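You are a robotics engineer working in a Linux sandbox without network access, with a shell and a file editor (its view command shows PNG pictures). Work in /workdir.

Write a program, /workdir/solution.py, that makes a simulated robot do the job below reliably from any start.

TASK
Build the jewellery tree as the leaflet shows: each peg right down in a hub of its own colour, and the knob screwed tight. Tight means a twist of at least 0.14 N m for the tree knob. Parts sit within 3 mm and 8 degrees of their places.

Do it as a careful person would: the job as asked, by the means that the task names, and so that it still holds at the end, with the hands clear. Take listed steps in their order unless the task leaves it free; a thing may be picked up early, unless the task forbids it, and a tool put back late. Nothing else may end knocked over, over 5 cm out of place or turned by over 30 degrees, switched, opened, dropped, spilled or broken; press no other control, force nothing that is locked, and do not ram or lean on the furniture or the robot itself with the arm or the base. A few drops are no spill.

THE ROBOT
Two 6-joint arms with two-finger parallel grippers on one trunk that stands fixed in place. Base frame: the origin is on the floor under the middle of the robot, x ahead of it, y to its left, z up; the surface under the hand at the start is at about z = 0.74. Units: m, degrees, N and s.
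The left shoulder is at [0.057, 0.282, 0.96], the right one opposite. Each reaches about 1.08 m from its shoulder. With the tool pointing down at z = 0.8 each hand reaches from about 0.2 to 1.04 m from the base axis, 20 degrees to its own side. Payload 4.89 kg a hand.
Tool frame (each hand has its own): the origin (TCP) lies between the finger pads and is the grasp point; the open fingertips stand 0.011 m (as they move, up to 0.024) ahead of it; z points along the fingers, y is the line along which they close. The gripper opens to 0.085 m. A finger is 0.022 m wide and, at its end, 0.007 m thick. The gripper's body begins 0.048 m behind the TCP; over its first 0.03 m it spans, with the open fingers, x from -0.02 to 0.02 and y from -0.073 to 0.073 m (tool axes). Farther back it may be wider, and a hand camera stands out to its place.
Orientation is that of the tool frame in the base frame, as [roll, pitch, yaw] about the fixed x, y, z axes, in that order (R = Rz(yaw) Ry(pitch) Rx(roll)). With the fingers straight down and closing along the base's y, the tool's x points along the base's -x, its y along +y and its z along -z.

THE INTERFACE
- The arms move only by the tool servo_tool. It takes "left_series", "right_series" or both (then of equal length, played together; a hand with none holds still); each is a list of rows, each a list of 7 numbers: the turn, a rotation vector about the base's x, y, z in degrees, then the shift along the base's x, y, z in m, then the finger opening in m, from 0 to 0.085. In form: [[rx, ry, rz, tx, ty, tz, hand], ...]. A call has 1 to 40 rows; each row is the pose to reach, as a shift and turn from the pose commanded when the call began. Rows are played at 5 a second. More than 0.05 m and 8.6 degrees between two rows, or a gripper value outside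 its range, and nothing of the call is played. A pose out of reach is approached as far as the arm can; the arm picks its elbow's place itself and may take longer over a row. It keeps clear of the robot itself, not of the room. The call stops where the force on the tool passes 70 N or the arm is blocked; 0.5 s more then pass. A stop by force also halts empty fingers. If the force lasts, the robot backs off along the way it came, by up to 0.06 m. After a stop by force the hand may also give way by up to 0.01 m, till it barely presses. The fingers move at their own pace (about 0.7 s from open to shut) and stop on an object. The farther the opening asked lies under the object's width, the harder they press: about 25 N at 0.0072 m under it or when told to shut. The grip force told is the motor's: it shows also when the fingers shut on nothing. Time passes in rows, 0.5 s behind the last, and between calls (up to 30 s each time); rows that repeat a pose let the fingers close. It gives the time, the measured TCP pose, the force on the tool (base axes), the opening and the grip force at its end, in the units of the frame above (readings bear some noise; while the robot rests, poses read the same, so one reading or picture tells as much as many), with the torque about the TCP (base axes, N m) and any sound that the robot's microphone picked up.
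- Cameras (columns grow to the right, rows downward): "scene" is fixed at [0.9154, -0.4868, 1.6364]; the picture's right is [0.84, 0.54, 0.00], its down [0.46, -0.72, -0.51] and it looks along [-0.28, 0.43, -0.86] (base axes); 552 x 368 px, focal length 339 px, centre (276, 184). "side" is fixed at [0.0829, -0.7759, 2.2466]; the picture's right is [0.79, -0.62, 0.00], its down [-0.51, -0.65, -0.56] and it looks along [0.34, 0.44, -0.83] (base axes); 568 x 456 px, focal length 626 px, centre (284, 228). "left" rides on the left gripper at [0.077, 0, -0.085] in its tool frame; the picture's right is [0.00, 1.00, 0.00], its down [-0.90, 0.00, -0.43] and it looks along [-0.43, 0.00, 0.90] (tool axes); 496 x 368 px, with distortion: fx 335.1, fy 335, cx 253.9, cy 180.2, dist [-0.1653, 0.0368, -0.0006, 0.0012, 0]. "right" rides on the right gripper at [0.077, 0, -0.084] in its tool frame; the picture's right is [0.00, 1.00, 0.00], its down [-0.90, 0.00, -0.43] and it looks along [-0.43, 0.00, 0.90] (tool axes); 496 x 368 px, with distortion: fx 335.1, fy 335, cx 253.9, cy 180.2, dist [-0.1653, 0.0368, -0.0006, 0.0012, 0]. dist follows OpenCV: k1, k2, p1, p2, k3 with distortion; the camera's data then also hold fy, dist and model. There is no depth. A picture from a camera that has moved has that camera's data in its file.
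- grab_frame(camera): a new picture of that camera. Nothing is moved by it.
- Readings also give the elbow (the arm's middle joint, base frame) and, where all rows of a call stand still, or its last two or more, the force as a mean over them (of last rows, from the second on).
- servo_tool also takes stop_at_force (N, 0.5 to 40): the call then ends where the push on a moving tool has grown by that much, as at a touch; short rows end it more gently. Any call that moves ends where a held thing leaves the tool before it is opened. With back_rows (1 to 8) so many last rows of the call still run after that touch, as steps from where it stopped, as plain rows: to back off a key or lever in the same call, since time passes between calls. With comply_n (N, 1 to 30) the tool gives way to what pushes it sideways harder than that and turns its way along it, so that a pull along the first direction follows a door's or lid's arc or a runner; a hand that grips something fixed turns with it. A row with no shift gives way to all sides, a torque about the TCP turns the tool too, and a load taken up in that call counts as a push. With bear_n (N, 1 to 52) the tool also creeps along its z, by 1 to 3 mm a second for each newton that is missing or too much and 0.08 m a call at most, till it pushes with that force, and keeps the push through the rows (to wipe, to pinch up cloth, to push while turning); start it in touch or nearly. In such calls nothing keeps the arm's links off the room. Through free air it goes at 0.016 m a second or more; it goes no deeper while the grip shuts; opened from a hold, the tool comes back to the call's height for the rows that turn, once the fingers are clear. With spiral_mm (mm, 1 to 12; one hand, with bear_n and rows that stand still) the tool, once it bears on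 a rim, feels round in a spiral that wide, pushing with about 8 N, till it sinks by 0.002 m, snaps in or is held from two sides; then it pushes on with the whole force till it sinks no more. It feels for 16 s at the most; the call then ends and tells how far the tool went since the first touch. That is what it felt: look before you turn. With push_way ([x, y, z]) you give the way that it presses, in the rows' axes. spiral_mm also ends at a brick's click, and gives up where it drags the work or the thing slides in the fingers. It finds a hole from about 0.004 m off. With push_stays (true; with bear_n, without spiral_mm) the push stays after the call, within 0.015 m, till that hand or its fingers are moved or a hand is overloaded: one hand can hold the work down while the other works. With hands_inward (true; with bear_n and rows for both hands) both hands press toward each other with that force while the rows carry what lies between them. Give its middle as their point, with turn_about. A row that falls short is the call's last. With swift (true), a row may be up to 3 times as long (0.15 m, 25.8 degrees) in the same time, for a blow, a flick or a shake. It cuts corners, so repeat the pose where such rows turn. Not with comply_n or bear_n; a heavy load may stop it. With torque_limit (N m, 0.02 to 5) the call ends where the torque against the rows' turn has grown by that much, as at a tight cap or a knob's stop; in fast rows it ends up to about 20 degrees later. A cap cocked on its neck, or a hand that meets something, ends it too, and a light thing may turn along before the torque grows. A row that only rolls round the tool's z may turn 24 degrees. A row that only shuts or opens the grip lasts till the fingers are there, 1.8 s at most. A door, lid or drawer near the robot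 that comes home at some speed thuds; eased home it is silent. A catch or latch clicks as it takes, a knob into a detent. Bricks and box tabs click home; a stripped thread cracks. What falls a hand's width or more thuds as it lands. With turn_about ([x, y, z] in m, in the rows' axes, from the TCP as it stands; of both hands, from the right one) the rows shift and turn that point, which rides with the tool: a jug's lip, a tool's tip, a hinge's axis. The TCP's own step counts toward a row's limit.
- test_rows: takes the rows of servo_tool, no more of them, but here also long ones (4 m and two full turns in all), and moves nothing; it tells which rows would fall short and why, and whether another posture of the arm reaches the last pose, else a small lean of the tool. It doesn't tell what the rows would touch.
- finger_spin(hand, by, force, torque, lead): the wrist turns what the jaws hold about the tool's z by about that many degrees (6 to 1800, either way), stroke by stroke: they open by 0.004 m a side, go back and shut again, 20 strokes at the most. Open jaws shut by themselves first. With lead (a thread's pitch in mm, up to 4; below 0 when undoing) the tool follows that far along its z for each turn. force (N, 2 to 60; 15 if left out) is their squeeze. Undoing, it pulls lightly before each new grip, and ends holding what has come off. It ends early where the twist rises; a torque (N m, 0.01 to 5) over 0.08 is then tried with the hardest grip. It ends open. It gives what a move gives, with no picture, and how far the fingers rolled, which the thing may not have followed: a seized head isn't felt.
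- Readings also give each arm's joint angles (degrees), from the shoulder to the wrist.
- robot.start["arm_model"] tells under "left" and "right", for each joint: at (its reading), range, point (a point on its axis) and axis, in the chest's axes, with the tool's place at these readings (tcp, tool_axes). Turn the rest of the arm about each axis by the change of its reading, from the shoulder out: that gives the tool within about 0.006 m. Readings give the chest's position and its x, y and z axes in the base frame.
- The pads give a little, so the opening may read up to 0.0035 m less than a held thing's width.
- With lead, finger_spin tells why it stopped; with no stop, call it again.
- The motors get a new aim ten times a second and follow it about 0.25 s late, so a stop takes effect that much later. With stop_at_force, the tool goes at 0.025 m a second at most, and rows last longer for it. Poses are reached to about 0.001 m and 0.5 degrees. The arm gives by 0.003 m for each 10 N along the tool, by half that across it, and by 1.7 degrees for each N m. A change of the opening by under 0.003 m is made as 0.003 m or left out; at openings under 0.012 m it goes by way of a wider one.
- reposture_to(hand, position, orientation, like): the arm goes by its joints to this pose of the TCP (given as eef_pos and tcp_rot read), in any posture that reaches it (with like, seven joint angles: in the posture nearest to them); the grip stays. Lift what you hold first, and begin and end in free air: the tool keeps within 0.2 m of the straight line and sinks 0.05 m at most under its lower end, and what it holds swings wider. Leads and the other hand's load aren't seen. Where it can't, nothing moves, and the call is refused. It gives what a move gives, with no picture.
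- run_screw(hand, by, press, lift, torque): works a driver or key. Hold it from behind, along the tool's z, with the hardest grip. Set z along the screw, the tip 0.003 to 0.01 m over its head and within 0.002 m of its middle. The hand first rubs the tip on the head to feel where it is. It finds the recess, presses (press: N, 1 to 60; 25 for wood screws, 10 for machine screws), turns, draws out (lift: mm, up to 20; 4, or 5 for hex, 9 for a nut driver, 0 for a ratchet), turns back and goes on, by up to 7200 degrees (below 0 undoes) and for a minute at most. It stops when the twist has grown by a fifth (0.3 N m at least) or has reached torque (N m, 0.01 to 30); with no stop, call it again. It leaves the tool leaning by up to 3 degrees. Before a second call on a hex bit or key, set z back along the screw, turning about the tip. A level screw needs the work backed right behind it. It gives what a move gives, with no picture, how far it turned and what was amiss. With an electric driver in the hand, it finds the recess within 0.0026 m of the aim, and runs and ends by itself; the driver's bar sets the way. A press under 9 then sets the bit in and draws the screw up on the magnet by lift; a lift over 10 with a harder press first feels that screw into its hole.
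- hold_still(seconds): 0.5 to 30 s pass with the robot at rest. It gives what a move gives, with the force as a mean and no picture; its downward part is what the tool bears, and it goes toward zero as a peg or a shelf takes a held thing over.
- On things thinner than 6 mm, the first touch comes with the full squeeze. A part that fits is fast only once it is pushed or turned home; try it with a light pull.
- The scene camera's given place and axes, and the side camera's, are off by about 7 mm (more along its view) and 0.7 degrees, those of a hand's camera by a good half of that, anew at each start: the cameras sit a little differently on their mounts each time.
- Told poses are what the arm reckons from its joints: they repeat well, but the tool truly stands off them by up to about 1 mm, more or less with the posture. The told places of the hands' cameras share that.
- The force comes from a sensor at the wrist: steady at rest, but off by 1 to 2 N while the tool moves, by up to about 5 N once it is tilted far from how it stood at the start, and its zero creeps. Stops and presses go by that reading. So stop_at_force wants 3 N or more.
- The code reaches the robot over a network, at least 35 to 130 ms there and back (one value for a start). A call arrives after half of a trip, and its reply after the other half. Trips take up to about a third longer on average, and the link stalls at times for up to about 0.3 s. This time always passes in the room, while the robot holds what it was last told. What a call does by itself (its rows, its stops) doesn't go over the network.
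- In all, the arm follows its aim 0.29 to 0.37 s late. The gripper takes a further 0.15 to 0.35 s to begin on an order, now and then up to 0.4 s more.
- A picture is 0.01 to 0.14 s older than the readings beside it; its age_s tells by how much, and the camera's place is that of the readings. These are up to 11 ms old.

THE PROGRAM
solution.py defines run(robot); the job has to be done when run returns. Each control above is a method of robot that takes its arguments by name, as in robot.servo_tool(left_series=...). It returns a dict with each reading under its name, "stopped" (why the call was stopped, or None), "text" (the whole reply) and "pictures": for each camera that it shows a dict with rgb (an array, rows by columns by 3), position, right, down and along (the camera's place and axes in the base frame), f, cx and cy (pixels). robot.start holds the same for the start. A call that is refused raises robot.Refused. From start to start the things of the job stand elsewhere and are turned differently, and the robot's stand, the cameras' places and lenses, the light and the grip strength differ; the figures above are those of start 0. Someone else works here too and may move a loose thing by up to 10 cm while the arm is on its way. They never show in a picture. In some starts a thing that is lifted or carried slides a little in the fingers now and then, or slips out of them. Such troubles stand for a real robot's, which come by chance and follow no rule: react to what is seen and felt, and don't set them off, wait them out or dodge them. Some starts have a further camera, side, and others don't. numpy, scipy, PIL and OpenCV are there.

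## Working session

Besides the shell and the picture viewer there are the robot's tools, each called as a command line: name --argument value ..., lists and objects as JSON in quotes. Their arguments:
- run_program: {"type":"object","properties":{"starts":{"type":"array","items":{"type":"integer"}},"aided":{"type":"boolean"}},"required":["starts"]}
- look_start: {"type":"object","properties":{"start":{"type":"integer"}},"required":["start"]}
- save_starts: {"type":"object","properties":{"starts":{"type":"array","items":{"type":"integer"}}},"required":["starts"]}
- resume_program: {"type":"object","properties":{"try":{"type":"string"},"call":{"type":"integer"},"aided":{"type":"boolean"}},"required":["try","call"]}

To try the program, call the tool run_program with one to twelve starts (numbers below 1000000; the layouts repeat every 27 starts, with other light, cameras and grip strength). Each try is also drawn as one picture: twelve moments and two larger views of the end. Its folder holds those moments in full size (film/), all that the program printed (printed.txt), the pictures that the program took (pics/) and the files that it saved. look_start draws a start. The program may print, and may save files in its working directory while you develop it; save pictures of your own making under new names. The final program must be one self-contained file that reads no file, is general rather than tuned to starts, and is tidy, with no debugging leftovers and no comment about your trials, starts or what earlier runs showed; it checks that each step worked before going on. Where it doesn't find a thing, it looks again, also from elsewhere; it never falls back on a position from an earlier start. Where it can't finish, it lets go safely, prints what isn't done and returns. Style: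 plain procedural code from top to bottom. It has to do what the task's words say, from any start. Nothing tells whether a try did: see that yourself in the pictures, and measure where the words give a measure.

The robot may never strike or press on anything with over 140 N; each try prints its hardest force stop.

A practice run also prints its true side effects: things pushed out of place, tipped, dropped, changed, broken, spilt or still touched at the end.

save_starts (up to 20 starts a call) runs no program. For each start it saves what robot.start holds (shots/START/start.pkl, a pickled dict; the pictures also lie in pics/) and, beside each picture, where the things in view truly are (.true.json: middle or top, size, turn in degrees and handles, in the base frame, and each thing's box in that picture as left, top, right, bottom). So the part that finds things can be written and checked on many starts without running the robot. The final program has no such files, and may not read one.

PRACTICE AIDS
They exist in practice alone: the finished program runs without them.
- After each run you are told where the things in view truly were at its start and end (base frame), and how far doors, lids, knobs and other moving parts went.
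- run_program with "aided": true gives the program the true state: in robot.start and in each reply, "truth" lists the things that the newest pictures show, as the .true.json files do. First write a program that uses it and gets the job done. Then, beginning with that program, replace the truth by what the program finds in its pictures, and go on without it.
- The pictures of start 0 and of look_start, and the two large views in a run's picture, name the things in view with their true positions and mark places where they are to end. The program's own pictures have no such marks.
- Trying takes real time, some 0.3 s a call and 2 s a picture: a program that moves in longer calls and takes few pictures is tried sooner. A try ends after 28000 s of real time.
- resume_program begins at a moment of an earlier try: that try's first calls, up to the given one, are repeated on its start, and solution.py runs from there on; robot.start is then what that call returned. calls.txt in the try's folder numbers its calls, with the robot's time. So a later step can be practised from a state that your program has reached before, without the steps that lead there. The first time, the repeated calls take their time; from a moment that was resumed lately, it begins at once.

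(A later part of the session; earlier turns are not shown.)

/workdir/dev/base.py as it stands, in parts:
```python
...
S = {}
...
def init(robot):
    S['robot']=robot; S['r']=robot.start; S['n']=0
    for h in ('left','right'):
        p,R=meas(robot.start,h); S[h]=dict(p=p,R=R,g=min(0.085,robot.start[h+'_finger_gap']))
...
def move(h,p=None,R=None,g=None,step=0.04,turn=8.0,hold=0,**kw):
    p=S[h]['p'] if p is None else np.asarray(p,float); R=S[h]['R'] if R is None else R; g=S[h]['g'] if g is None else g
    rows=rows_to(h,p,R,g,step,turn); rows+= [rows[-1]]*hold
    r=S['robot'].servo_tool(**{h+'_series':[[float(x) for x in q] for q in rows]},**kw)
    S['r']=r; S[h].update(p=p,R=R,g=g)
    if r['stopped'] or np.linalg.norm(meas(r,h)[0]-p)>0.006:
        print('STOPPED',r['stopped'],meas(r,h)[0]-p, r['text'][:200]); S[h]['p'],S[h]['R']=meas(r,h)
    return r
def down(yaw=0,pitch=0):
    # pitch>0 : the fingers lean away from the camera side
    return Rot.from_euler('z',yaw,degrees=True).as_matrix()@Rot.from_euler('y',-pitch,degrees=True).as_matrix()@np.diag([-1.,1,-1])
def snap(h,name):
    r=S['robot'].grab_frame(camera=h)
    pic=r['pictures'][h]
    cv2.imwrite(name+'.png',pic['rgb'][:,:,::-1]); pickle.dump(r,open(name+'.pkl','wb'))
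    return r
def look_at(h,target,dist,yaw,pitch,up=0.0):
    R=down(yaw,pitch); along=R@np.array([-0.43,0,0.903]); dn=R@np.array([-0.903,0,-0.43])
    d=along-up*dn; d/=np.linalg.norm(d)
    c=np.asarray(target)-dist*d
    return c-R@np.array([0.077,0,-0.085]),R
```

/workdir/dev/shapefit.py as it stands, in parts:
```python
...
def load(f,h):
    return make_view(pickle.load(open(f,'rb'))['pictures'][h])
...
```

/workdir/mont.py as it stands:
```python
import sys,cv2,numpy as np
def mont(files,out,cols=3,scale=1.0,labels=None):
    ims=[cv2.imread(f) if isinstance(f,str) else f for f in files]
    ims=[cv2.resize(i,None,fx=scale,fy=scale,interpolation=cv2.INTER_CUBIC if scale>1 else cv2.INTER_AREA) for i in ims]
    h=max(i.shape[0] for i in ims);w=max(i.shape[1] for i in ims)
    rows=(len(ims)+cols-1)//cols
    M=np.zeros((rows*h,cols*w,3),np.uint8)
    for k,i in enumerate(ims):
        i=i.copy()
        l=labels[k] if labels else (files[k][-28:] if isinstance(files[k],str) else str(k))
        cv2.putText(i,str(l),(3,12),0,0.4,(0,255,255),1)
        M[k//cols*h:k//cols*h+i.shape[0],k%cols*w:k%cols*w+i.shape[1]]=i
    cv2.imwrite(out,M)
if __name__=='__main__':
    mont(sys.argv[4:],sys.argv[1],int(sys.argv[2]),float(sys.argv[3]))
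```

View /workdir/tmp/a.png

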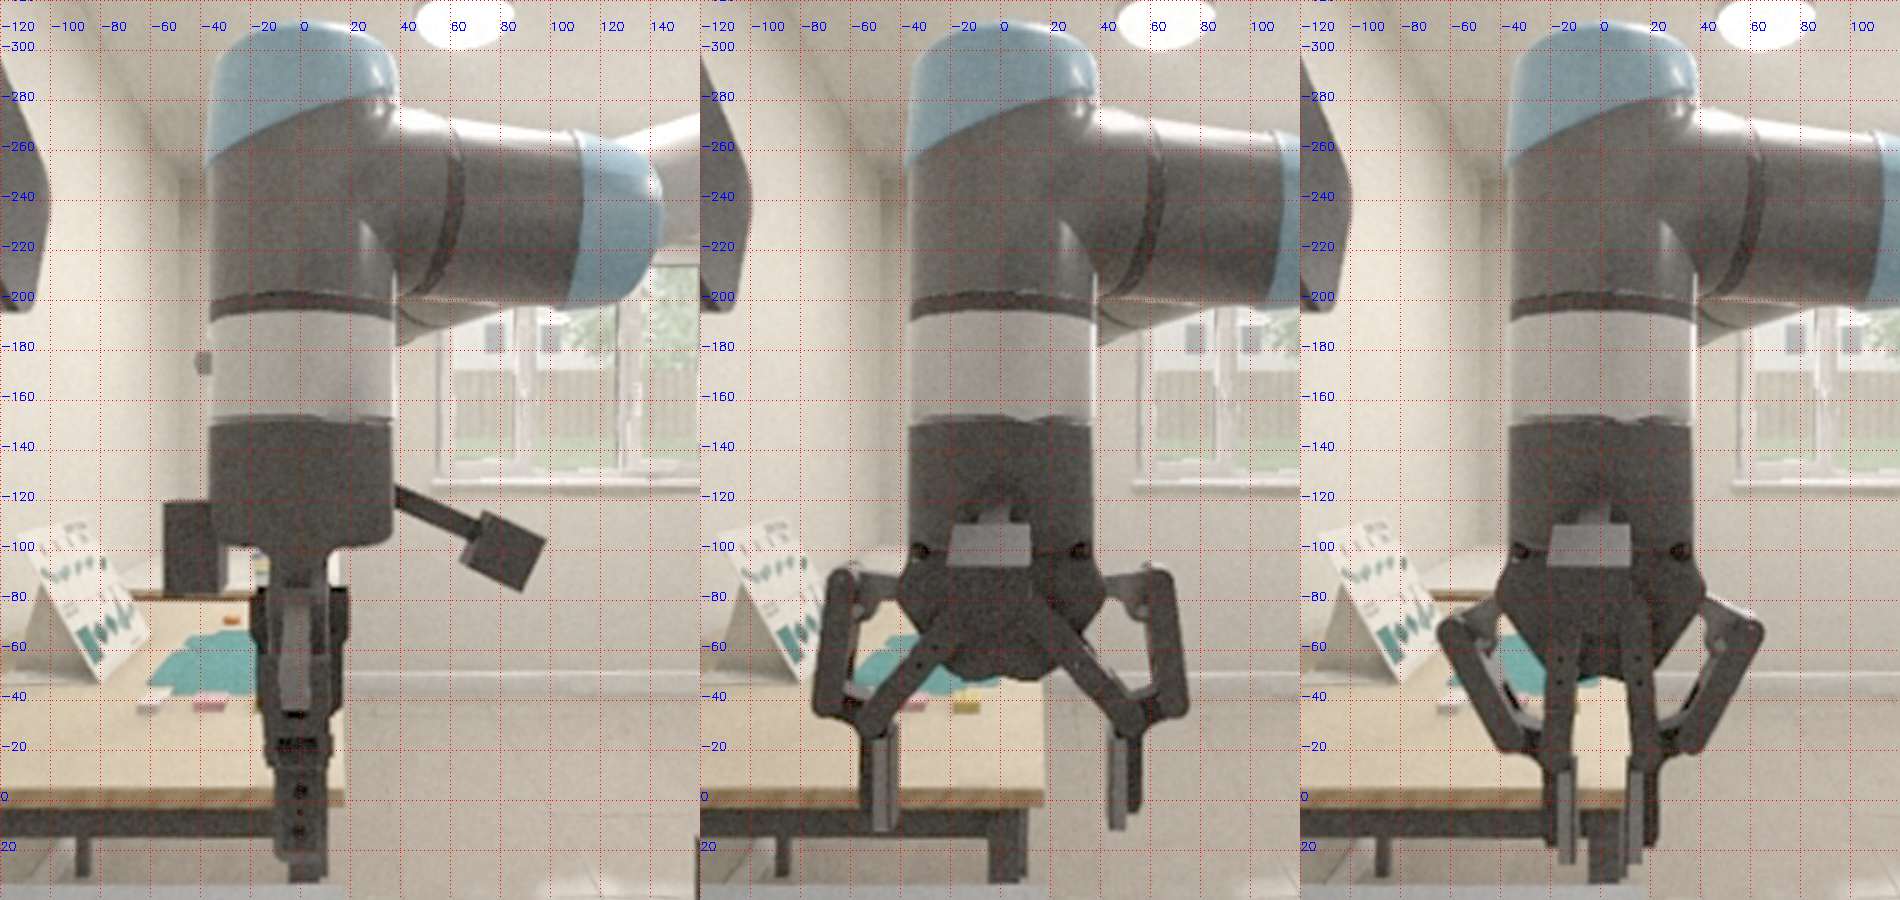

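run_program --starts '[0]' --aided true

```text
start 0: the program ran to its end; ended at 26 s after 15 calls; force stops 0; side effects: none; picture: runs/007_start0/film.png
truly, at the start (base frame, m): marble tree foot middle [0.712, 0.017, 0.874], turned 2.0 degrees; ring dish middle [0.572, 0.0, 0.752], turned 99.0 degrees; brass spacer middle [0.838, -0.265, 0.758], turned -9.0 degrees; teal tree peg middle [0.638, 0.267, 0.759], turned -98.0 degrees; teal tree peg middle [0.632, 0.223, 0.759], turned -98.0 degrees; teal tree peg middle [0.626, 0.184, 0.759], turned -98.0 degrees; teal tree peg middle [0.62, 0.14, 0.759], turned -98.0 degrees; teal tree hub middle [0.745, -0.109, 0.757], turned 119.0 degrees; brass spacer middle [0.597, -0.156, 0.758], turned -48.0 degrees; pink tree peg middle [0.799, 0.293, 0.759], turned -99.0 degrees; pink tree peg middle [0.793, 0.251, 0.759], turned -99.0 degrees; pink tree peg middle [0.786, 0.207, 0.759], turned -99.0 degrees; pink tree peg middle [0.78, 0.166, 0.759], turned -99.0 degrees; pink tree hub middle [0.854, -0.336, 0.757], turned -85.0 degrees; brass spacer middle [0.888, -0.206, 0.758], turned 10.0 degrees; yellow tree peg middle [0.606, -0.255, 0.759], turned -103.0 degrees
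truly, at the end (base frame, m): marble tree foot middle [0.798, 0.004, 0.874], turned 50.0 degrees; ring dish middle [0.572, 0.0, 0.752], turned 99.0 degrees; brass spacer middle [0.838, -0.265, 0.758], turned -9.0 degrees; teal tree peg middle [0.638, 0.267, 0.759], turned -98.0 degrees; teal tree peg middle [0.632, 0.223, 0.759], turned -98.0 degrees; teal tree peg middle [0.626, 0.184, 0.759], turned -98.0 degrees; teal tree peg middle [0.62, 0.14, 0.759], turned -98.0 degrees; teal tree hub middle [0.745, -0.109, 0.757], turned 119.0 degrees; brass spacer middle [0.597, -0.156, 0.758], turned -48.0 degrees; pink tree peg middle [0.799, 0.293, 0.759], turned -99.0 degrees; pink tree peg middle [0.793, 0.251, 0.759], turned -99.0 degrees; pink tree peg middle [0.786, 0.207, 0.759], turned -99.0 degrees; pink tree peg middle [0.78, 0.166, 0.759], turned -99.0 degrees; pink tree hub middle [0.854, -0.336, 0.757], turned -85.0 degrees; brass spacer middle [0.888, -0.206, 0.758], turned 10.0 degrees; yellow tree peg middle [0.606, -0.255, 0.759], turned -103.0 degrees
foot [0.712, 0.017, 0.874] 2.0 0 [0.6352, -0.3078, 1.0944] [-0.8, -0.3, 0.2] [0.04, -0.11, 0.01] 0.085 0.0
foot [0.712, 0.017, 0.874] 2.0 0 [0.5991, -0.0494, 1.0502] [-0.6, 0.1, -0.3] [0.02, -0.19, 0.0] 0.0406 0.1
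foot [0.712, 0.017, 0.874] 2.0 0 [0.6197, 0.0176, 0.9295] [0.1, 0.4, -1.1] [0.0, -0.19, -0.03] 0.0406 0.0
foot [0.712, 0.017, 0.874] 2.0 0 [0.64, 0.0174, 0.9297] [-0.5, 0.2, -0.7] [-0.01, -0.2, -0.01] 0.0406 0.2
foot [0.712, 0.017, 0.874] 2.0 0 [0.66, 0.0171, 0.9305] [0.1, 0.4, 0.3] [-0.02, -0.04, -0.04] 0.0406 0.1
foot [0.712, 0.017, 0.874] 2.0 0 [0.6805, 0.0172, 0.9295] [-0.4, 0.2, -0.2] [-0.01, -0.13, 0.0] 0.0406 0.0
foot [0.712, 0.017, 0.874] 2.0 0 [0.6719, 0.0167, 0.9295] [-0.4, 0.2, -0.3] [0.04, -0.13, -0.01] 0.0406 0.0
foot [0.712, 0.017, 0.874] 2.0 0 [0.7016, 0.017, 0.9295] [-0.5, 0.3, -0.9] [-0.01, -0.22, -0.03] 0.0406 0.0
foot [0.712, 0.017, 0.874] 2.0 0 [0.7015, 0.0161, 0.9295] [0.3, -3.0, -1.4] [0.01, -0.23, 0.08] 0.0101 24.4
foot [0.712, 0.018, 0.886] 2.0 0 [0.7016, 0.0174, 0.9414] [-0.3, 0.2, -11.4] [0.02, -0.13, -0.03] 0.0101 25.3
foot [0.797, 0.003, 0.886] 50.0 0 [0.7897, -0.0054, 0.942] [0.5, -1.3, -10.1] [0.03, 0.09, 0.14] 0.0101 24.5
foot [0.797, 0.003, 0.875] 50.0 0 [0.7897, -0.0051, 0.9302] [1.8, -0.6, -6.4] [0.07, 0.02, 0.14] 0.0101 24.1
foot [0.798, 0.004, 0.874] 50.0 0 [0.7896, -0.0052, 0.9303] [0.7, -1.5, 0.0] [0.14, 0.0, 0.17] 0.0398 0.2
foot [0.798, 0.004, 0.874] 50.0 0 [0.5996, -0.1999, 1.1002] [-0.1, -0.4, 0.2] [0.06, 0.0, 0.0] 0.0398 0.1
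```

```bash
cd /workdir; cat >> dev/base.py <<'E'
def rep(tag,h='right',names=()):
    r=S['r']; t=r.get('truth',[]); t=t['things'] if isinstance(t,dict) else t
    extra=[l for l in r['text'].split('\n') if not l.startswith(('left_','right_','chest','time_s','left joints','right joints','truth'))]
    print(tag,r[h+'_eef_pos'],'F',r.get(h+'_mean force',r[h+'_ft_force']),'M',r[h+'_wrist_torque'],'g',r[h+'_finger_gap'],r[h+'_grasp_force'],[(x['centre'],x['yaw'],x['tilt']) for x in t if any(n in x['name'] for n in names)],extra or '')
def hd(yaw): return np.array([math.cos(math.radians(yaw)),math.sin(math.radians(yaw)),0])
Zu=np.array([0,0,1.])
E
cat > dev/e4.py <<'E'
def run(robot):
    init(robot)
    h='right'; N=('foot','yellow tree peg')
    hub=np.array([0.7273,-0.4342,0.741]); w=13.1
    g=hub-0.0074*hd(w)+0.037*Zu
    move(h,g+0.08*Zu,down(w,45),g=0.06); move(h,g+0.02*Zu,hold=2); snap(h,'a0')
    move(h,g,step=0.005,hold=2); rep('at hub')
    move(h,g=0.0,hold=4); rep('grip'); snap(h,'a1')
    move(h,g+0.3*Zu); 
    rod=np.array([0.7113,0.0177,1.008]); w=2.2
    g=rod-0.0074*hd(w)+0.037*Zu
    move(h,g+0.03*Zu,down(w,45)); move(h,g+0.004*Zu,hold=3); rep('over',names=N[:1]); snap(h,'a2')
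    p,R=look_at('left',rod+[0,0,0.01],0.22,-90,55,0.15)
    move('left',p,R,hold=2); snap('left','a3')
    for d in (0.002,0.006,0.010,0.014,0.018,0.022,0.03,0.05):
        move(h,g-d*Zu,step=0.002,hold=3,stop_at_force=5); rep('down %g'%d,names=N[:1])
        if S['r']['stopped']: snap('left','a4'); return
    snap('left','a4')
    move('left',[0.55,0.4,1.1],down(0))
    move(h,g-0.24*Zu,step=0.01,hold=3,stop_at_force=6); rep('low',names=N[:1])
    move(h,g-0.255*Zu,step=0.002,hold=3,stop_at_force=6); rep('seat',names=N[:1])
    move(h,g=0.06,hold=3); rep('open',names=N[:1])
    move(h,S[h]['p']-0.04*hd(w)+0.05*Zu,hold=2); snap(h,'a5')
E
cat dev/base.py dev/e4.py > solution.py
```

```text
(no output)
```

run_program --starts '[0]' --aided true

```text
start 0: the program ran to its end; ended at 55 s after 27 calls; force stops 0; side effects: none; picture: runs/008_start0/film.png
truly, at the start (base frame, m): marble tree foot middle [0.712, 0.017, 0.874], turned 2.0 degrees; ring dish middle [0.572, 0.0, 0.752], turned 99.0 degrees; brass spacer middle [0.838, -0.265, 0.758], turned -9.0 degrees; teal tree peg middle [0.638, 0.267, 0.759], turned -98.0 degrees; teal tree peg middle [0.632, 0.223, 0.759], turned -98.0 degrees; teal tree peg middle [0.626, 0.184, 0.759], turned -98.0 degrees; teal tree peg middle [0.62, 0.14, 0.759], turned -98.0 degrees; teal tree hub middle [0.745, -0.109, 0.757], turned 119.0 degrees; brass spacer middle [0.597, -0.156, 0.758], turned -48.0 degrees; pink tree peg middle [0.799, 0.293, 0.759], turned -99.0 degrees; pink tree peg middle [0.793, 0.251, 0.759], turned -99.0 degrees; pink tree peg middle [0.786, 0.207, 0.759], turned -99.0 degrees; pink tree peg middle [0.78, 0.166, 0.759], turned -99.0 degrees; pink tree hub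 middle [0.854, -0.336, 0.757], turned -85.0 degrees; brass spacer middle [0.888, -0.206, 0.758], turned 10.0 degrees; yellow tree peg middle [0.606, -0.255, 0.759], turned -103.0 degrees
truly, at the end (base frame, m): marble tree foot middle [0.712, 0.017, 0.874], turned 3.0 degrees; ring dish middle [0.572, 0.0, 0.752], turned 99.0 degrees; brass spacer middle [0.838, -0.265, 0.758], turned -9.0 degrees; teal tree peg middle [0.638, 0.267, 0.759], turned -98.0 degrees; teal tree peg middle [0.632, 0.223, 0.759], turned -98.0 degrees; teal tree peg middle [0.626, 0.184, 0.759], turned -98.0 degrees; teal tree peg middle [0.62, 0.14, 0.759], turned -98.0 degrees; teal tree hub middle [0.745, -0.109, 0.757], turned 119.0 degrees; brass spacer middle [0.597, -0.156, 0.758], turned -48.0 degrees; pink tree peg middle [0.799, 0.293, 0.759], turned -99.0 degrees; pink tree peg middle [0.793, 0.251, 0.759], turned -99.0 degrees; pink tree peg middle [0.786, 0.207, 0.759], turned -99.0 degrees; pink tree peg middle [0.78, 0.166, 0.759], turned -99.0 degrees; pink tree hub middle [0.854, -0.336, 0.757], turned -85.0 degrees; brass spacer middle [0.888, -0.206, 0.758], turned 10.0 degrees; yellow tree peg middle [0.606, -0.255, 0.759], turned -103.0 degrees
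at hub [0.72, -0.4359, 0.7779] F [-0.02, -0.24, -0.62] M [0.06, -0.15, 0.03] g 0.0605 0.0 [] 
grip [0.72, -0.4359, 0.778] F [-0.16, -0.22, -0.59] M [0.1, -0.13, 0.06] g 0.0378 24.7 [] 
over [0.7035, 0.0176, 1.049] F [0.57, -0.37, 0.05] M [0.07, 0.03, 0.06] g 0.0378 25.0 [([0.712, 0.017, 0.874], 2.0, 0)] 
down 0.002 [0.7037, 0.0173, 1.0425] F [-0.08, 0.15, -1.0] M [0.01, -0.16, 0.0] g 0.0378 24.6 [([0.712, 0.017, 0.874], 2.0, 0)] 
down 0.006 [0.7036, 0.0174, 1.0393] F [-0.56, -0.24, -0.29] M [0.06, -0.09, 0.05] g 0.0378 25.1 [([0.712, 0.017, 0.874], 2.0, 0)] 
down 0.01 [0.7038, 0.0174, 1.0353] F [-0.23, 0.19, -0.33] M [-0.01, -0.13, 0.0] g 0.0378 24.5 [([0.712, 0.017, 0.874], 2.0, 0)] 
down 0.014 [0.7041, 0.0173, 1.0311] F [-0.37, -0.15, 0.0] M [0.02, -0.11, 0.01] g 0.0378 24.6 [([0.712, 0.017, 0.874], 2.0, 0)] 
down 0.018 [0.704, 0.017, 1.0271] F [-0.03, -3.22, 0.73] M [-0.06, -0.08, 0.0] g 0.0378 24.6 [([0.712, 0.017, 0.874], 3.0, 0)] 
down 0.022 [0.7037, 0.0172, 1.0231] F [-0.22, -2.51, 0.91] M [-0.17, -0.14, -0.1] g 0.0378 25.0 [([0.712, 0.017, 0.874], 3.0, 0)] 
down 0.03 [0.7036, 0.0168, 1.0151] F [0.37, -2.57, 0.27] M [-0.15, -0.19, -0.05] g 0.0378 24.7 [([0.712, 0.017, 0.874], 3.0, 0)] 
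down 0.05 [0.7039, 0.0169, 0.9949] F [0.16, -3.55, 0.94] M [-0.12, -0.1, -0.01] g 0.0378 24.9 [([0.712, 0.017, 0.874], 3.0, 0)] 
low [0.7039, 0.0168, 0.8042] F [-0.19, -4.09, 0.84] M [-0.07, -0.14, 0.06] g 0.0378 24.8 [([0.712, 0.017, 0.874], 3.0, 0)] 
STOPPED stopped in row 6 (right hand): the force on the tool changed by as much as was asked; the commanded pose now lies on the row's line, as far along as the tool got [-0.00010545 -0.00081593  0.0096    ] time_s: 52.0
left_eef_pos: [0.5496, 0.4001, 1.1001]
left_tcp_rot: [179.9, 0.1, 179.9]
left_ft_force: [0.5, 0.2, 0.0]
left_wrist_torque: [-0.01, 0.05, 0.01]
left_finger_gap: 0.085
left_grasp_force: 0.0
seat [0.7038, 0.0166, 0.7996] F [1.1, 0.3, 1.0] M [-0.05, -0.09, -0.03] g 0.0378 25.2 [([0.712, 0.017, 0.874], 3.0, 0)] ["stopped in row 6 (right hand): the force on the tool changed by as much as was asked; the commanded pose now lies on the row's line, as far along as the tool got"]
open [0.7039, 0.0181, 0.7997] F [-0.49, 0.39, -0.27] M [-0.06, -0.17, -0.04] g 0.0601 0.1 [([0.712, 0.017, 0.874], 3.0, 0)]
```

```bash
cd /workdir; ls runs; cd runs/008_start0; python3 - <<'E'
import cv2,sys
sys.path.insert(0,'/workdir')
from mont import mont
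n='a0 a1 a2 a3 a4 a5'.split()
mont([cv2.rotate(cv2.imread(k+'.png'),cv2.ROTATE_180) for k in n],'/workdir/tmp/a.png',3,1.1,n)
E
tail -3 calls.txt
```

```text
002_start1
004_start0
005_start0
006_start0
007_start0
008_start0
25 53.9 s servo_tool
26 55.4 s servo_tool
27 55.4 s grab_frame
```

View /workdir/tmp/a.png

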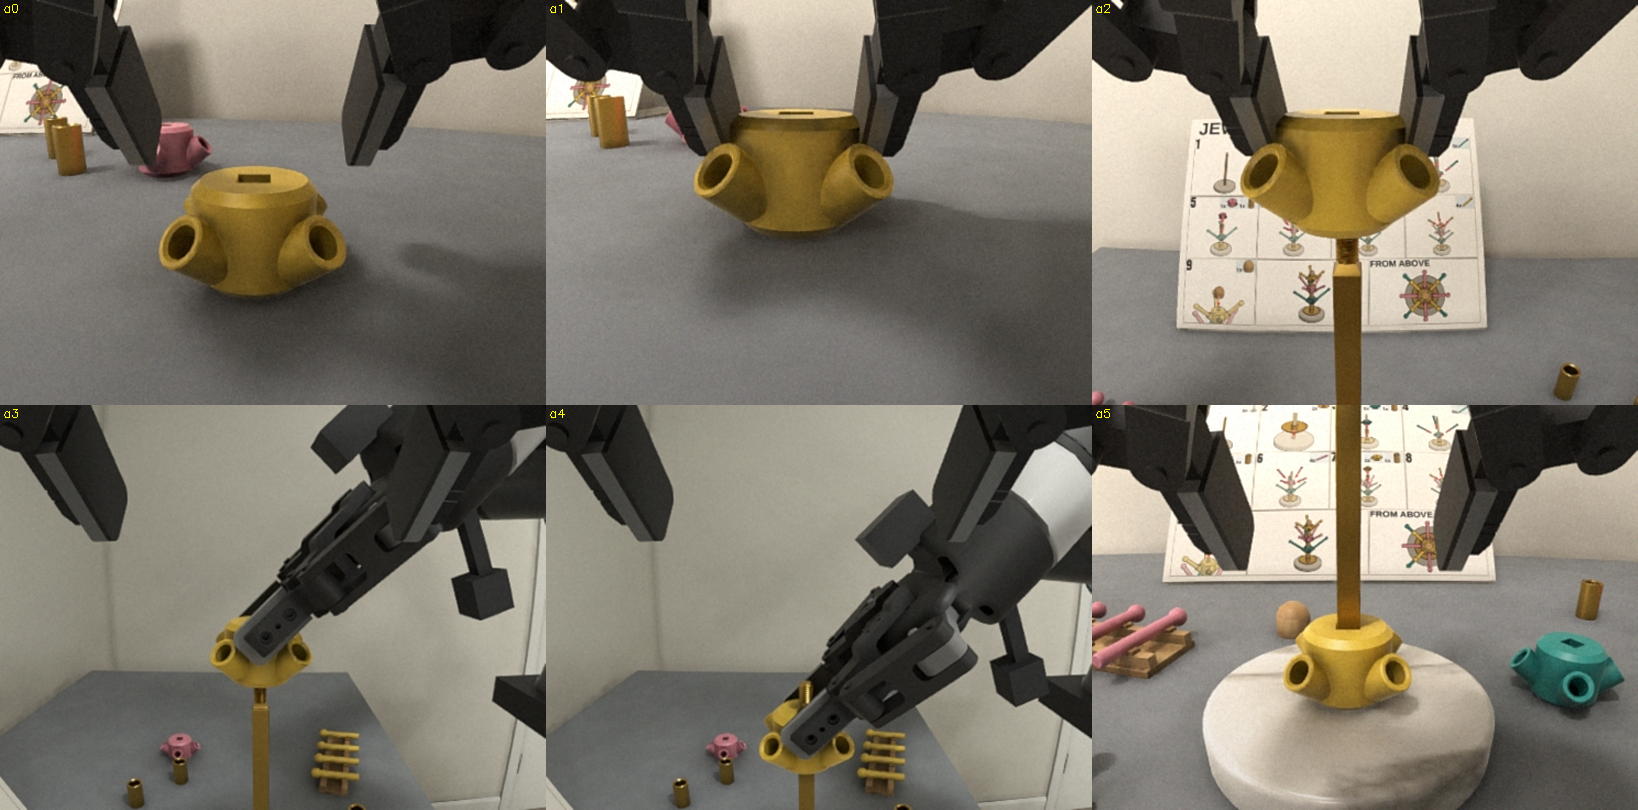

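```bash
cd /workdir; cat >> dev/base.py <<'E'
def fr(R,p):
    T=np.eye(4); T[:3,:3]=R; T[:3,3]=p; return T
def pegframe(tip,az,el,roll=0):
    d=hd(az)*math.cos(math.radians(el))+Zu*math.sin(math.radians(el)); y=-np.cross(Zu,hd(az)); x=np.cross(y,d)
    return fr(np.c_[x,y,d]@Rot.from_euler('z',roll,degrees=True).as_matrix(),tip)
E
cat > dev/e5.py <<'E'
def run(robot):
    init(robot)
    h='right'; N=('foot','yellow tree peg')
    tip=np.array([0.5729,-0.2465,0.759]); az=-13.5
    move(h,[0.6,-0.15,0.95],down(80,0),g=0.03)
    R=down(az+180,42); p=tip+0.036*hd(az)-0.008*Zu-R@[0.011,0,0.024]
    move(h,p+0.08*Zu,R); move(h,p+0.02*Zu,hold=2); snap(h,'b0')
    move(h,p,step=0.004,hold=2,stop_at_force=5); rep('at',names=N)
    move(h,g=0.0,hold=4); rep('grip',names=N); snap(h,'b1')
    G=np.linalg.inv(fr(R,p))@pegframe(tip,az,0)
    move(h,p+0.12*Zu); rep('up',names=N)
    hub=np.array([0.7115,0.0178,0.7626]); az=-132.3
    mouth=hub+0.0283*hd(az)+0.0212*Zu
    def at(d):
        T=pegframe(mouth,az,40,-35); T[:3,3]-=d*T[:3,2]; T=T@np.linalg.inv(G); return T[:3,3],T[:3,:3]
    p,R=at(-0.06); print(p,R)
    move(h,p,R)
    move(h,*at(-0.003),hold=3); rep('before',names=N); snap(h,'b2')
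    p,R=look_at('left',mouth,0.25,-50,35,0.15); print(p)
    p,R=look_at('left',mouth,0.2,-20,30,0.15); print(p)
    move('left',p+[0,0,0.1],R); move('left',p,R,hold=2); snap('left','b3')
    for d in np.arange(0,0.026,0.002):
        move(h,*at(d),step=0.001,hold=3); rep('in %.3f'%d,names=N)
        if np.linalg.norm(S['r']['right_ft_force'])>12: break
    snap('left','b4'); snap(h,'b5')
E
cat dev/base.py dev/e5.py > solution.py; python3 - <<'E'
import json,numpy as np
for s in range(27):
    T=json.load(open(f'/workdir/shots/{s}/pics/000_scene.true.json'))['things']
    o=f'{s:2d} '
    for c in ('teal tree peg','pink tree peg','yellow tree peg'):
        t=[x for x in T if x['name']==c]; m=np.mean([x['centre'] for x in t],0)
        o+=f"{c[0]}P({m[0]:.2f},{m[1]:+.2f}) {((t[0]['yaw']+90+180)%360-180):+4.0f} "
    for c in ('foot','dish','teal tree hub','pink tree hub','spacer'):
        for x in T:
            if c in x['name']: o+=f"{c[0].upper()}({x['centre'][0]:.2f},{x['centre'][1]:+.2f})"
    print(o,T[0]['foot_top_z'][0])
E
```

```text
 0 tP(0.63,+0.20)   -8 pP(0.79,+0.23)   -9 yP(0.61,-0.26)  -13 F(0.71,+0.02)D(0.57,+0.00)T(0.74,-0.11)P(0.85,-0.34)S(0.84,-0.27)S(0.60,-0.16)S(0.89,-0.21) 0.74
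 1 tP(0.64,+0.35)  +24 pP(0.82,+0.32)  -19 yP(0.67,-0.10)   -9 F(0.78,+0.09)D(0.59,+0.19)T(0.76,-0.07)P(0.76,-0.20)S(0.57,+0.02)S(0.69,-0.32)S(0.71,-0.40) 0.74
 2 tP(0.63,+0.26)   +3 pP(0.77,+0.22)  +14 yP(0.59,-0.30)  -22 F(0.60,-0.07)D(0.58,+0.09)T(0.91,-0.11)P(0.69,-0.25)S(0.94,-0.20)S(0.77,-0.05)S(0.79,-0.28) 0.74
 3 tP(0.65,+0.23)  -15 pP(0.89,+0.31)   +4 yP(0.71,-0.27)   +6 F(0.80,+0.08)D(0.62,-0.04)T(0.89,-0.18)P(0.75,-0.15)S(0.63,-0.26)S(0.82,-0.07)S(0.63,-0.14) 0.74
 4 tP(0.62,+0.17)  +26 pP(0.80,+0.22)  -31 yP(0.63,-0.34)   -6 F(0.75,-0.14)D(0.60,-0.21)T(0.85,-0.28)P(0.76,-0.35)S(0.58,-0.10)S(0.68,-0.03)S(0.86,-0.08) 0.74
 5 tP(0.73,+0.41)  -11 pP(0.88,+0.35)  +14 yP(0.65,-0.19)   -8 F(0.84,+0.06)D(0.67,-0.04)T(0.80,-0.11)P(0.86,-0.24)S(0.63,+0.18)S(1.01,-0.16)S(0.67,+0.05) 0.74
 6 tP(0.60,+0.36)  +28 pP(0.76,+0.33)   -2 yP(0.64,-0.30)   +4 F(0.72,-0.02)D(0.57,+0.04)T(0.66,-0.20)P(0.85,-0.24)S(0.77,-0.17)S(0.76,+0.13)S(0.53,-0.08) 0.74
 7 tP(0.72,+0.37)  +19 pP(0.91,+0.39)  +14 yP(0.64,-0.23)  +16 F(0.79,+0.17)D(0.95,-0.03)T(0.73,-0.04)P(0.89,-0.17)S(0.81,-0.02)S(0.66,-0.16)S(0.70,+0.02) 0.74
 8 tP(0.64,+0.34)   -3 pP(0.91,+0.39)  +23 yP(0.66,-0.20)  +20 F(0.83,+0.05)D(0.68,+0.18)T(0.96,-0.10)P(0.87,-0.25)S(0.63,-0.14)S(0.73,-0.07)S(0.82,-0.15) 0.74
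 9 tP(0.61,+0.35)   +0 pP(0.77,+0.39)  -14 yP(0.62,-0.07)   -4 F(0.79,+0.10)D(0.63,+0.09)T(0.87,-0.04)P(0.73,-0.18)S(0.94,-0.07)S(0.70,-0.03)S(0.84,+0.22) 0.74
10 tP(0.57,+0.34)  +33 pP(0.79,+0.27)  +16 yP(0.56,-0.22)  +30 F(0.61,-0.04)D(0.57,+0.14)T(0.86,-0.13)P(0.76,-0.13)S(0.90,-0.05)S(0.97,-0.06)S(0.80,-0.28) 0.74
11 tP(0.64,+0.40)   -8 pP(0.80,+0.43)  -11 yP(0.60,-0.07)   -6 F(0.74,+0.08)D(0.58,+0.10)T(0.89,-0.01)P(0.71,-0.13)S(0.89,+0.07)S(0.52,-0.01)S(0.60,-0.27) 0.74
12 tP(0.64,+0.40)  -37 pP(0.81,+0.36)  -18 yP(0.66,-0.18)  +17 F(0.85,+0.07)D(0.70,+0.05)T(0.74,-0.08)P(0.85,-0.18)S(0.59,-0.02)S(0.81,-0.25)S(0.61,-0.09) 0.74
13 tP(0.69,+0.24)  +23 pP(0.89,+0.15)  +26 yP(0.64,-0.34)  +18 F(0.86,-0.09)D(0.68,+0.00)T(0.80,-0.23)P(0.90,-0.33)S(0.82,-0.38)S(1.00,-0.26)S(0.97,-0.20) 0.74
14 tP(0.66,+0.24)  -38 pP(0.85,+0.25)   -9 yP(0.64,-0.27)   +4 F(0.84,-0.04)D(0.68,+0.07)T(0.68,-0.15)P(0.81,-0.20)S(0.58,-0.00)S(0.67,-0.03)S(0.95,-0.09) 0.74
15 tP(0.51,+0.38)   -9 pP(0.75,+0.42)  -13 yP(0.49,-0.18)  +23 F(0.54,+0.05)D(0.46,+0.22)T(0.61,-0.14)P(0.73,-0.13)S(0.67,+0.29)S(0.81,+0.12)S(0.77,-0.22) 0.74
16 tP(0.65,+0.24)  -25 pP(0.90,+0.32)  -19 yP(0.59,-0.21)  +13 F(0.64,-0.04)D(0.65,+0.47)T(0.76,-0.20)P(0.85,-0.18)S(0.87,-0.29)S(0.76,+0.00)S(0.76,-0.10) 0.74
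17 tP(0.61,+0.44)  -15 pP(0.87,+0.36)  +21 yP(0.74,-0.18)  -15 F(0.68,+0.05)D(0.60,+0.23)T(0.95,-0.01)P(0.86,-0.17)S(0.66,-0.36)S(0.87,+0.14)S(0.72,+0.19) 0.74
18 tP(0.58,+0.32)  +14 pP(0.73,+0.32)  +19 yP(0.53,-0.26)   -2 F(0.71,-0.03)D(0.54,+0.04)T(0.75,-0.21)P(0.85,-0.27)S(0.86,+0.03)S(0.57,-0.13)S(0.59,+0.13) 0.74
19 tP(0.54,+0.23)   +5 pP(0.84,+0.23)  +13 yP(0.63,-0.31)   +8 F(0.58,-0.15)D(0.60,+0.04)T(0.75,-0.14)P(0.94,-0.12)S(0.73,-0.36)S(0.74,-0.30)S(0.84,-0.14) 0.74
20 tP(0.64,+0.23)  -22 pP(0.80,+0.21)  +20 yP(0.61,-0.37)  +28 F(0.76,-0.13)D(0.61,+0.03)T(0.91,-0.23)P(0.83,-0.37)S(0.54,-0.23)S(0.59,-0.20)S(0.99,-0.12) 0.74
21 tP(0.51,+0.39)  -27 pP(0.74,+0.35)   -9 yP(0.57,-0.21)  +11 F(0.69,+0.03)D(0.51,+0.19)T(0.48,-0.06)P(0.71,-0.17)S(0.54,+0.04)S(0.68,+0.23)S(0.78,-0.24) 0.74
22 tP(0.60,+0.28)   -1 pP(0.73,+0.27)   +2 yP(0.52,-0.30)   +8 F(0.69,-0.01)D(0.50,-0.17)T(0.79,-0.16)P(0.65,-0.17)S(0.53,+0.11)S(0.45,-0.36)S(0.71,-0.49) 0.74
23 tP(0.59,+0.24)  +17 pP(0.77,+0.21)   +9 yP(0.57,-0.34)   +7 F(0.71,-0.09)D(0.55,+0.01)T(0.64,-0.23)P(0.78,-0.37)S(0.75,-0.45)S(0.59,-0.16)S(0.51,-0.11) 0.74
24 tP(0.63,+0.37)  -29 pP(0.81,+0.40)   -3 yP(0.62,-0.16)   +1 F(0.95,-0.03)D(0.77,+0.13)T(0.65,-0.04)P(0.89,-0.18)S(0.66,+0.18)S(0.65,+0.10)S(0.75,-0.15) 0.74
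25 tP(0.59,+0.30)  +16 pP(0.76,+0.36)   +5 yP(0.57,-0.23)  +19 F(0.68,+0.05)D(0.52,+0.13)T(0.78,-0.08)P(0.70,-0.18)S(0.61,-0.13)S(0.50,+0.01)S(0.53,-0.05) 0.74
26 tP(0.64,+0.24)   -4 pP(0.82,+0.26)  +37 yP(0.65,-0.30)  -13 F(0.81,-0.04)D(0.65,+0.02)T(0.90,-0.19)P(0.93,-0.31)S(0.94,-0.05)S(0.98,-0.18)S(0.89,+0.09) 0.74
```

resume_program --try "008_start0" --call 26 --aided true

```text
start 0: the program ran to its end; ended at 91 s after 22 calls; force stops 0; side effects: tree peg20 is still touched; picture: runs/009_start0/film.png
truly, at the start (base frame, m): marble tree foot middle [0.712, 0.017, 0.874], turned 2.0 degrees; ring dish middle [0.572, 0.0, 0.752], turned 99.0 degrees; brass spacer middle [0.838, -0.265, 0.758], turned -9.0 degrees; teal tree peg middle [0.638, 0.267, 0.759], turned -98.0 degrees; teal tree peg middle [0.632, 0.223, 0.759], turned -98.0 degrees; teal tree peg middle [0.626, 0.184, 0.759], turned -98.0 degrees; teal tree peg middle [0.62, 0.14, 0.759], turned -98.0 degrees; teal tree hub middle [0.745, -0.109, 0.757], turned 119.0 degrees; brass spacer middle [0.597, -0.156, 0.758], turned -48.0 degrees; pink tree peg middle [0.799, 0.293, 0.759], turned -99.0 degrees; pink tree peg middle [0.793, 0.251, 0.759], turned -99.0 degrees; pink tree peg middle [0.786, 0.207, 0.759], turned -99.0 degrees; pink tree peg middle [0.78, 0.166, 0.759], turned -99.0 degrees; pink tree hub middle [0.854, -0.336, 0.757], turned -85.0 degrees; brass spacer middle [0.888, -0.206, 0.758], turned 10.0 degrees; yellow tree peg middle [0.606, -0.255, 0.759], turned -103.0 degrees
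truly, at the end (base frame, m): marble tree foot middle [0.712, 0.017, 0.874], turned 3.0 degrees; ring dish middle [0.572, 0.0, 0.752], turned 99.0 degrees; brass spacer middle [0.838, -0.265, 0.758], turned -9.0 degrees; teal tree peg middle [0.638, 0.267, 0.759], turned -98.0 degrees; teal tree peg middle [0.632, 0.223, 0.759], turned -98.0 degrees; teal tree peg middle [0.626, 0.184, 0.759], turned -98.0 degrees; teal tree peg middle [0.62, 0.14, 0.759], turned -98.0 degrees; teal tree hub middle [0.745, -0.109, 0.757], turned 119.0 degrees; brass spacer middle [0.597, -0.156, 0.758], turned -48.0 degrees; pink tree peg middle [0.799, 0.293, 0.759], turned -99.0 degrees; pink tree peg middle [0.793, 0.251, 0.759], turned -99.0 degrees; pink tree peg middle [0.786, 0.207, 0.759], turned -99.0 degrees; pink tree peg middle [0.78, 0.166, 0.759], turned -99.0 degrees; pink tree hub middle [0.854, -0.336, 0.757], turned -85.0 degrees; brass spacer middle [0.888, -0.206, 0.758], turned 10.0 degrees; yellow tree peg middle [0.679, -0.019, 0.802], turned 124.0 degrees
at [0.616, -0.2563, 0.7763] F [-0.16, -1.86, 2.02] M [0.12, -0.18, -0.16] g 0.03 0.2 [([0.712, 0.017, 0.874], 3.0, 0), ([0.606, -0.255, 0.759], -103.0, 90)] 
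grip [0.616, -0.2563, 0.7763] F [-0.17, -1.86, 2.26] M [0.09, -0.2, -0.14] g 0.0097 25.0 [([0.712, 0.017, 0.874], 3.0, 0), ([0.607, -0.254, 0.759], -104.0, 90)] 
up [0.6156, -0.2563, 0.8968] F [0.5, -1.5, 0.7] M [0.11, 0.05, -0.1] g 0.0097 24.9 [([0.712, 0.017, 0.874], 3.0, 0), ([0.607, -0.254, 0.879], -104.0, 90)] 
[ 0.65228409 -0.06193269  0.86136625] [[-0.90412132 -0.3577388  -0.23363987]
 [-0.42334829  0.82399256  0.37658   ]
 [ 0.05780023  0.43938504 -0.89643735]]
before [0.6816, -0.0286, 0.8247] F [0.28, -1.38, 0.31] M [0.18, -0.03, -0.04] g 0.0097 24.9 [([0.712, 0.017, 0.874], 3.0, 0), ([0.673, -0.023, 0.808], 123.0, 50)] 
[0.63782147 0.06197665 0.91248454]
[0.65775449 0.00949794 0.88525954]
in 0.000 [0.6835, -0.0271, 0.8223] F [-0.18, -2.42, 0.61] M [0.16, 0.02, -0.03] g 0.0097 24.7 [([0.712, 0.017, 0.874], 3.0, 0), ([0.675, -0.022, 0.806], 123.0, 50)] 
in 0.002 [0.684, -0.0271, 0.822] F [-1.86, -4.61, 2.34] M [0.13, 0.03, -0.03] g 0.0097 24.6 [([0.712, 0.017, 0.874], 3.0, 0), ([0.675, -0.022, 0.805], 123.0, 50)] 
in 0.004 [0.6844, -0.0271, 0.8218] F [-5.24, -8.0, 5.38] M [0.05, 0.14, 0.04] g 0.0097 24.9 [([0.712, 0.017, 0.874], 3.0, 0), ([0.676, -0.022, 0.805], 124.0, 50)] 
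in 0.006 [0.6861, -0.0256, 0.8207] F [-2.99, -6.82, 4.06] M [-0.01, 0.13, 0.03] g 0.0097 25.1 [([0.712, 0.017, 0.874], 3.0, 0), ([0.677, -0.02, 0.804], 124.0, 49)] 
in 0.008 [0.6868, -0.0248, 0.8198] F [-4.42, -8.48, 4.4] M [0.0, 0.12, 0.01] g 0.0097 24.8 [([0.712, 0.017, 0.874], 3.0, 0), ([0.678, -0.02, 0.803], 124.0, 49)] 
in 0.010 [0.6876, -0.0243, 0.8191] F [-5.27, -9.65, 5.83] M [-0.03, 0.15, 0.05] g 0.0097 24.8 [([0.712, 0.017, 0.874], 3.0, 0), ([0.679, -0.019, 0.802], 124.0, 49)]
```

```bash
cd /workdir/runs/009_start0; python3 - <<'E'
import cv2,sys
sys.path.insert(0,'/workdir')
from mont import mont
n='b0 b1 b2 b3 b4 b5'.split()
mont([cv2.rotate(cv2.imread(k+'.png'),cv2.ROTATE_180) for k in n],'/workdir/tmp/a.png',3,1.1,n)
E
cd /workdir; sed -i 's/np.arange(0,0.026,0.002)/np.arange(0,0.036,0.002)/; s/>12: break/>32: break/' dev/e5.py; cat >> dev/e5.py <<'E'
    move(h,g=0.03,hold=3); rep('open',names=N); snap('left','b6')
E
cat dev/base.py dev/e5.py > solution.py
```

```text
(no output)
```

View /workdir/tmp/a.png

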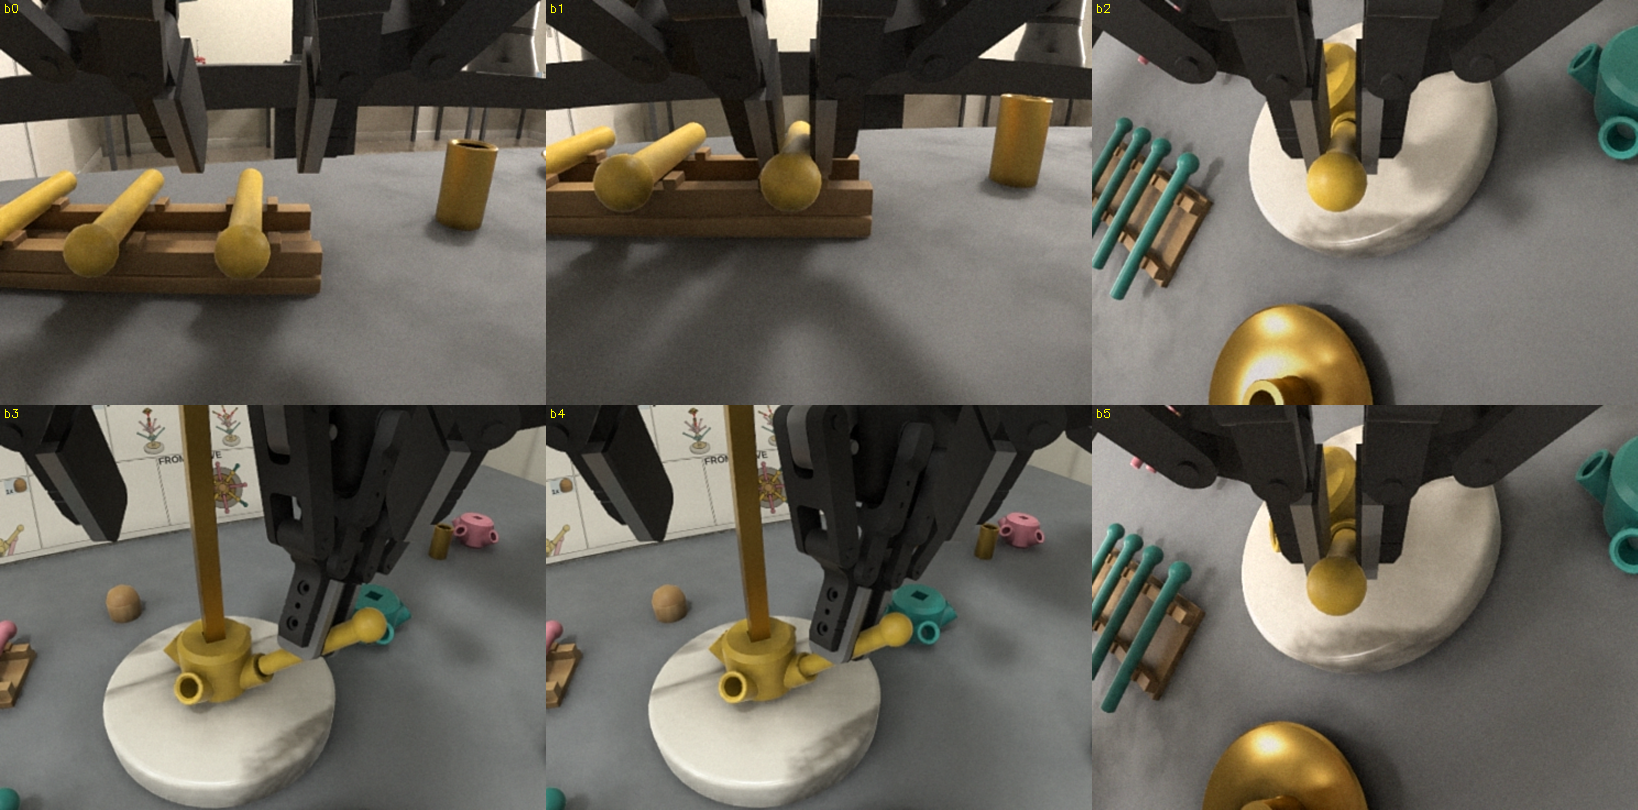

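resume_program --try "008_start0" --call 26 --aided true

```text
start 0: the program ran to its end; ended at 115 s after 35 calls; force stops 0; side effects: none; picture: runs/010_start0/film.png
truly, at the start (base frame, m): marble tree foot middle [0.712, 0.017, 0.874], turned 2.0 degrees; ring dish middle [0.572, 0.0, 0.752], turned 99.0 degrees; brass spacer middle [0.838, -0.265, 0.758], turned -9.0 degrees; teal tree peg middle [0.638, 0.267, 0.759], turned -98.0 degrees; teal tree peg middle [0.632, 0.223, 0.759], turned -98.0 degrees; teal tree peg middle [0.626, 0.184, 0.759], turned -98.0 degrees; teal tree peg middle [0.62, 0.14, 0.759], turned -98.0 degrees; teal tree hub middle [0.745, -0.109, 0.757], turned 119.0 degrees; brass spacer middle [0.597, -0.156, 0.758], turned -48.0 degrees; pink tree peg middle [0.799, 0.293, 0.759], turned -99.0 degrees; pink tree peg middle [0.793, 0.251, 0.759], turned -99.0 degrees; pink tree peg middle [0.786, 0.207, 0.759], turned -99.0 degrees; pink tree peg middle [0.78, 0.166, 0.759], turned -99.0 degrees; pink tree hub middle [0.854, -0.336, 0.757], turned -85.0 degrees; brass spacer middle [0.888, -0.206, 0.758], turned 10.0 degrees; yellow tree peg middle [0.606, -0.255, 0.759], turned -103.0 degrees
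truly, at the end (base frame, m): marble tree foot middle [0.716, 0.021, 0.874], turned 2.0 degrees; ring dish middle [0.572, 0.0, 0.752], turned 99.0 degrees; brass spacer middle [0.838, -0.265, 0.758], turned -9.0 degrees; teal tree peg middle [0.638, 0.267, 0.759], turned -98.0 degrees; teal tree peg middle [0.632, 0.223, 0.759], turned -98.0 degrees; teal tree peg middle [0.626, 0.184, 0.759], turned -98.0 degrees; teal tree peg middle [0.62, 0.14, 0.759], turned -98.0 degrees; teal tree hub middle [0.745, -0.109, 0.757], turned 119.0 degrees; brass spacer middle [0.597, -0.156, 0.758], turned -48.0 degrees; pink tree peg middle [0.799, 0.293, 0.759], turned -99.0 degrees; pink tree peg middle [0.793, 0.251, 0.759], turned -99.0 degrees; pink tree peg middle [0.786, 0.207, 0.759], turned -99.0 degrees; pink tree peg middle [0.78, 0.166, 0.759], turned -99.0 degrees; pink tree hub middle [0.854, -0.336, 0.757], turned -85.0 degrees; brass spacer middle [0.888, -0.206, 0.758], turned 10.0 degrees; yellow tree peg middle [0.688, -0.009, 0.795], turned 124.0 degrees
 123.0, 49)] 
in 0.012 [0.6882, -0.0236, 0.818] F [-6.14, -10.36, 6.79] M [-0.02, 0.16, 0.05] g 0.0097 25.2 [([0.712, 0.017, 0.874], 3.0, 0), ([0.679, -0.018, 0.801], 123.0, 49)] 
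in 0.014 [0.6896, -0.0222, 0.8161] F [-6.85, -10.38, 7.23] M [0.1, 0.07, -0.01] g 0.0097 24.7 [([0.712, 0.017, 0.874], 3.0, 0), ([0.68, -0.017, 0.799], 123.0, 49)] 
in 0.016 [0.6906, -0.0212, 0.8147] F [-5.95, -10.3, 6.97] M [0.06, 0.05, -0.02] g 0.0097 24.6 [([0.712, 0.017, 0.874], 3.0, 0), ([0.681, -0.016, 0.798], 123.0, 49)] 
in 0.018 [0.6914, -0.0199, 0.8139] F [-6.46, -10.76, 7.03] M [0.02, 0.16, 0.04] g 0.0097 24.7 [([0.712, 0.017, 0.874], 3.0, 0), ([0.682, -0.015, 0.797], 123.0, 49)] 
in 0.020 [0.6923, -0.0189, 0.8129] F [-6.38, -11.18, 6.79] M [0.05, 0.19, 0.04] g 0.0097 24.5 [([0.712, 0.017, 0.874], 3.0, 0), ([0.683, -0.014, 0.796], 123.0, 49)] 
in 0.022 [0.693, -0.018, 0.812] F [-5.67, -10.55, 7.12] M [0.08, 0.14, 0.02] g 0.0097 25.4 [([0.712, 0.017, 0.874], 3.0, 0), ([0.684, -0.013, 0.795], 123.0, 49)] 
in 0.024 [0.6939, -0.0173, 0.8114] F [-8.04, -12.37, 9.54] M [0.02, 0.19, 0.03] g 0.0097 24.2 [([0.712, 0.018, 0.874], 3.0, 0), ([0.685, -0.012, 0.795], 123.0, 49)] 
STOPPED None [-0.00212203 -0.00329407  0.00461349] time_s: 105.1
left_eef_pos: [0.6575, 0.0095, 0.8856]
left_tcp_rot: [179.8, 29.8, 160.0]
left_ft_force: [-0.5, 1.5, -0.4]
left_mean force: [-0.29, 1.32, -0.59]
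left_wrist_torque: [-0.21, -0.15, -0.06]

in 0.026 [0.6945, -0.0165, 0.8107] F [-8.92, -13.34, 11.09] M [0.09, 0.29, 0.08] g 0.0097 24.5 [([0.713, 0.018, 0.874], 3.0, 0), ([0.685, -0.012, 0.795], 123.0, 49)] 
in 0.028 [0.6981, -0.0131, 0.8085] F [-12.25, -17.18, 19.44] M [0.01, 0.16, 0.06] g 0.0097 24.7 [([0.714, 0.02, 0.874], 2.0, 0), ([0.686, -0.01, 0.794], 124.0, 50)] 
in 0.030 [0.6989, -0.0127, 0.8083] F [-14.11, -18.21, 21.87] M [0.0, 0.19, 0.07] g 0.0097 25.1 [([0.715, 0.02, 0.874], 3.0, 0), ([0.687, -0.01, 0.795], 124.0, 50)] 
STOPPED None [ 0.00098462 -0.00089362  0.00587021] time_s: 111.7
left_eef_pos: [0.6572, 0.0095, 0.8858]
left_tcp_rot: [179.8, 29.8, 160.0]
left_ft_force: [-0.1, 1.5, 0.1]
left_mean force: [-0.27, 1.32, -0.54]
left_wrist_torque: [-0.21, -0.05, -0.07]
l
in 0.032 [0.7007, -0.0107, 0.8081] F [-11.74, -18.03, 25.01] M [0.09, 0.25, 0.08] g 0.0097 25.2 [([0.716, 0.021, 0.874], 2.0, 0), ([0.688, -0.009, 0.795], 124.0, 50)] 
open [0.7008, -0.0108, 0.8085] F [0.33, -2.32, 0.47] M [0.29, 0.08, -0.02] g 0.03 0.0 [([0.716, 0.021, 0.874], 2.0, 0), ([0.688, -0.009, 0.795], 124.0, 49)]
```

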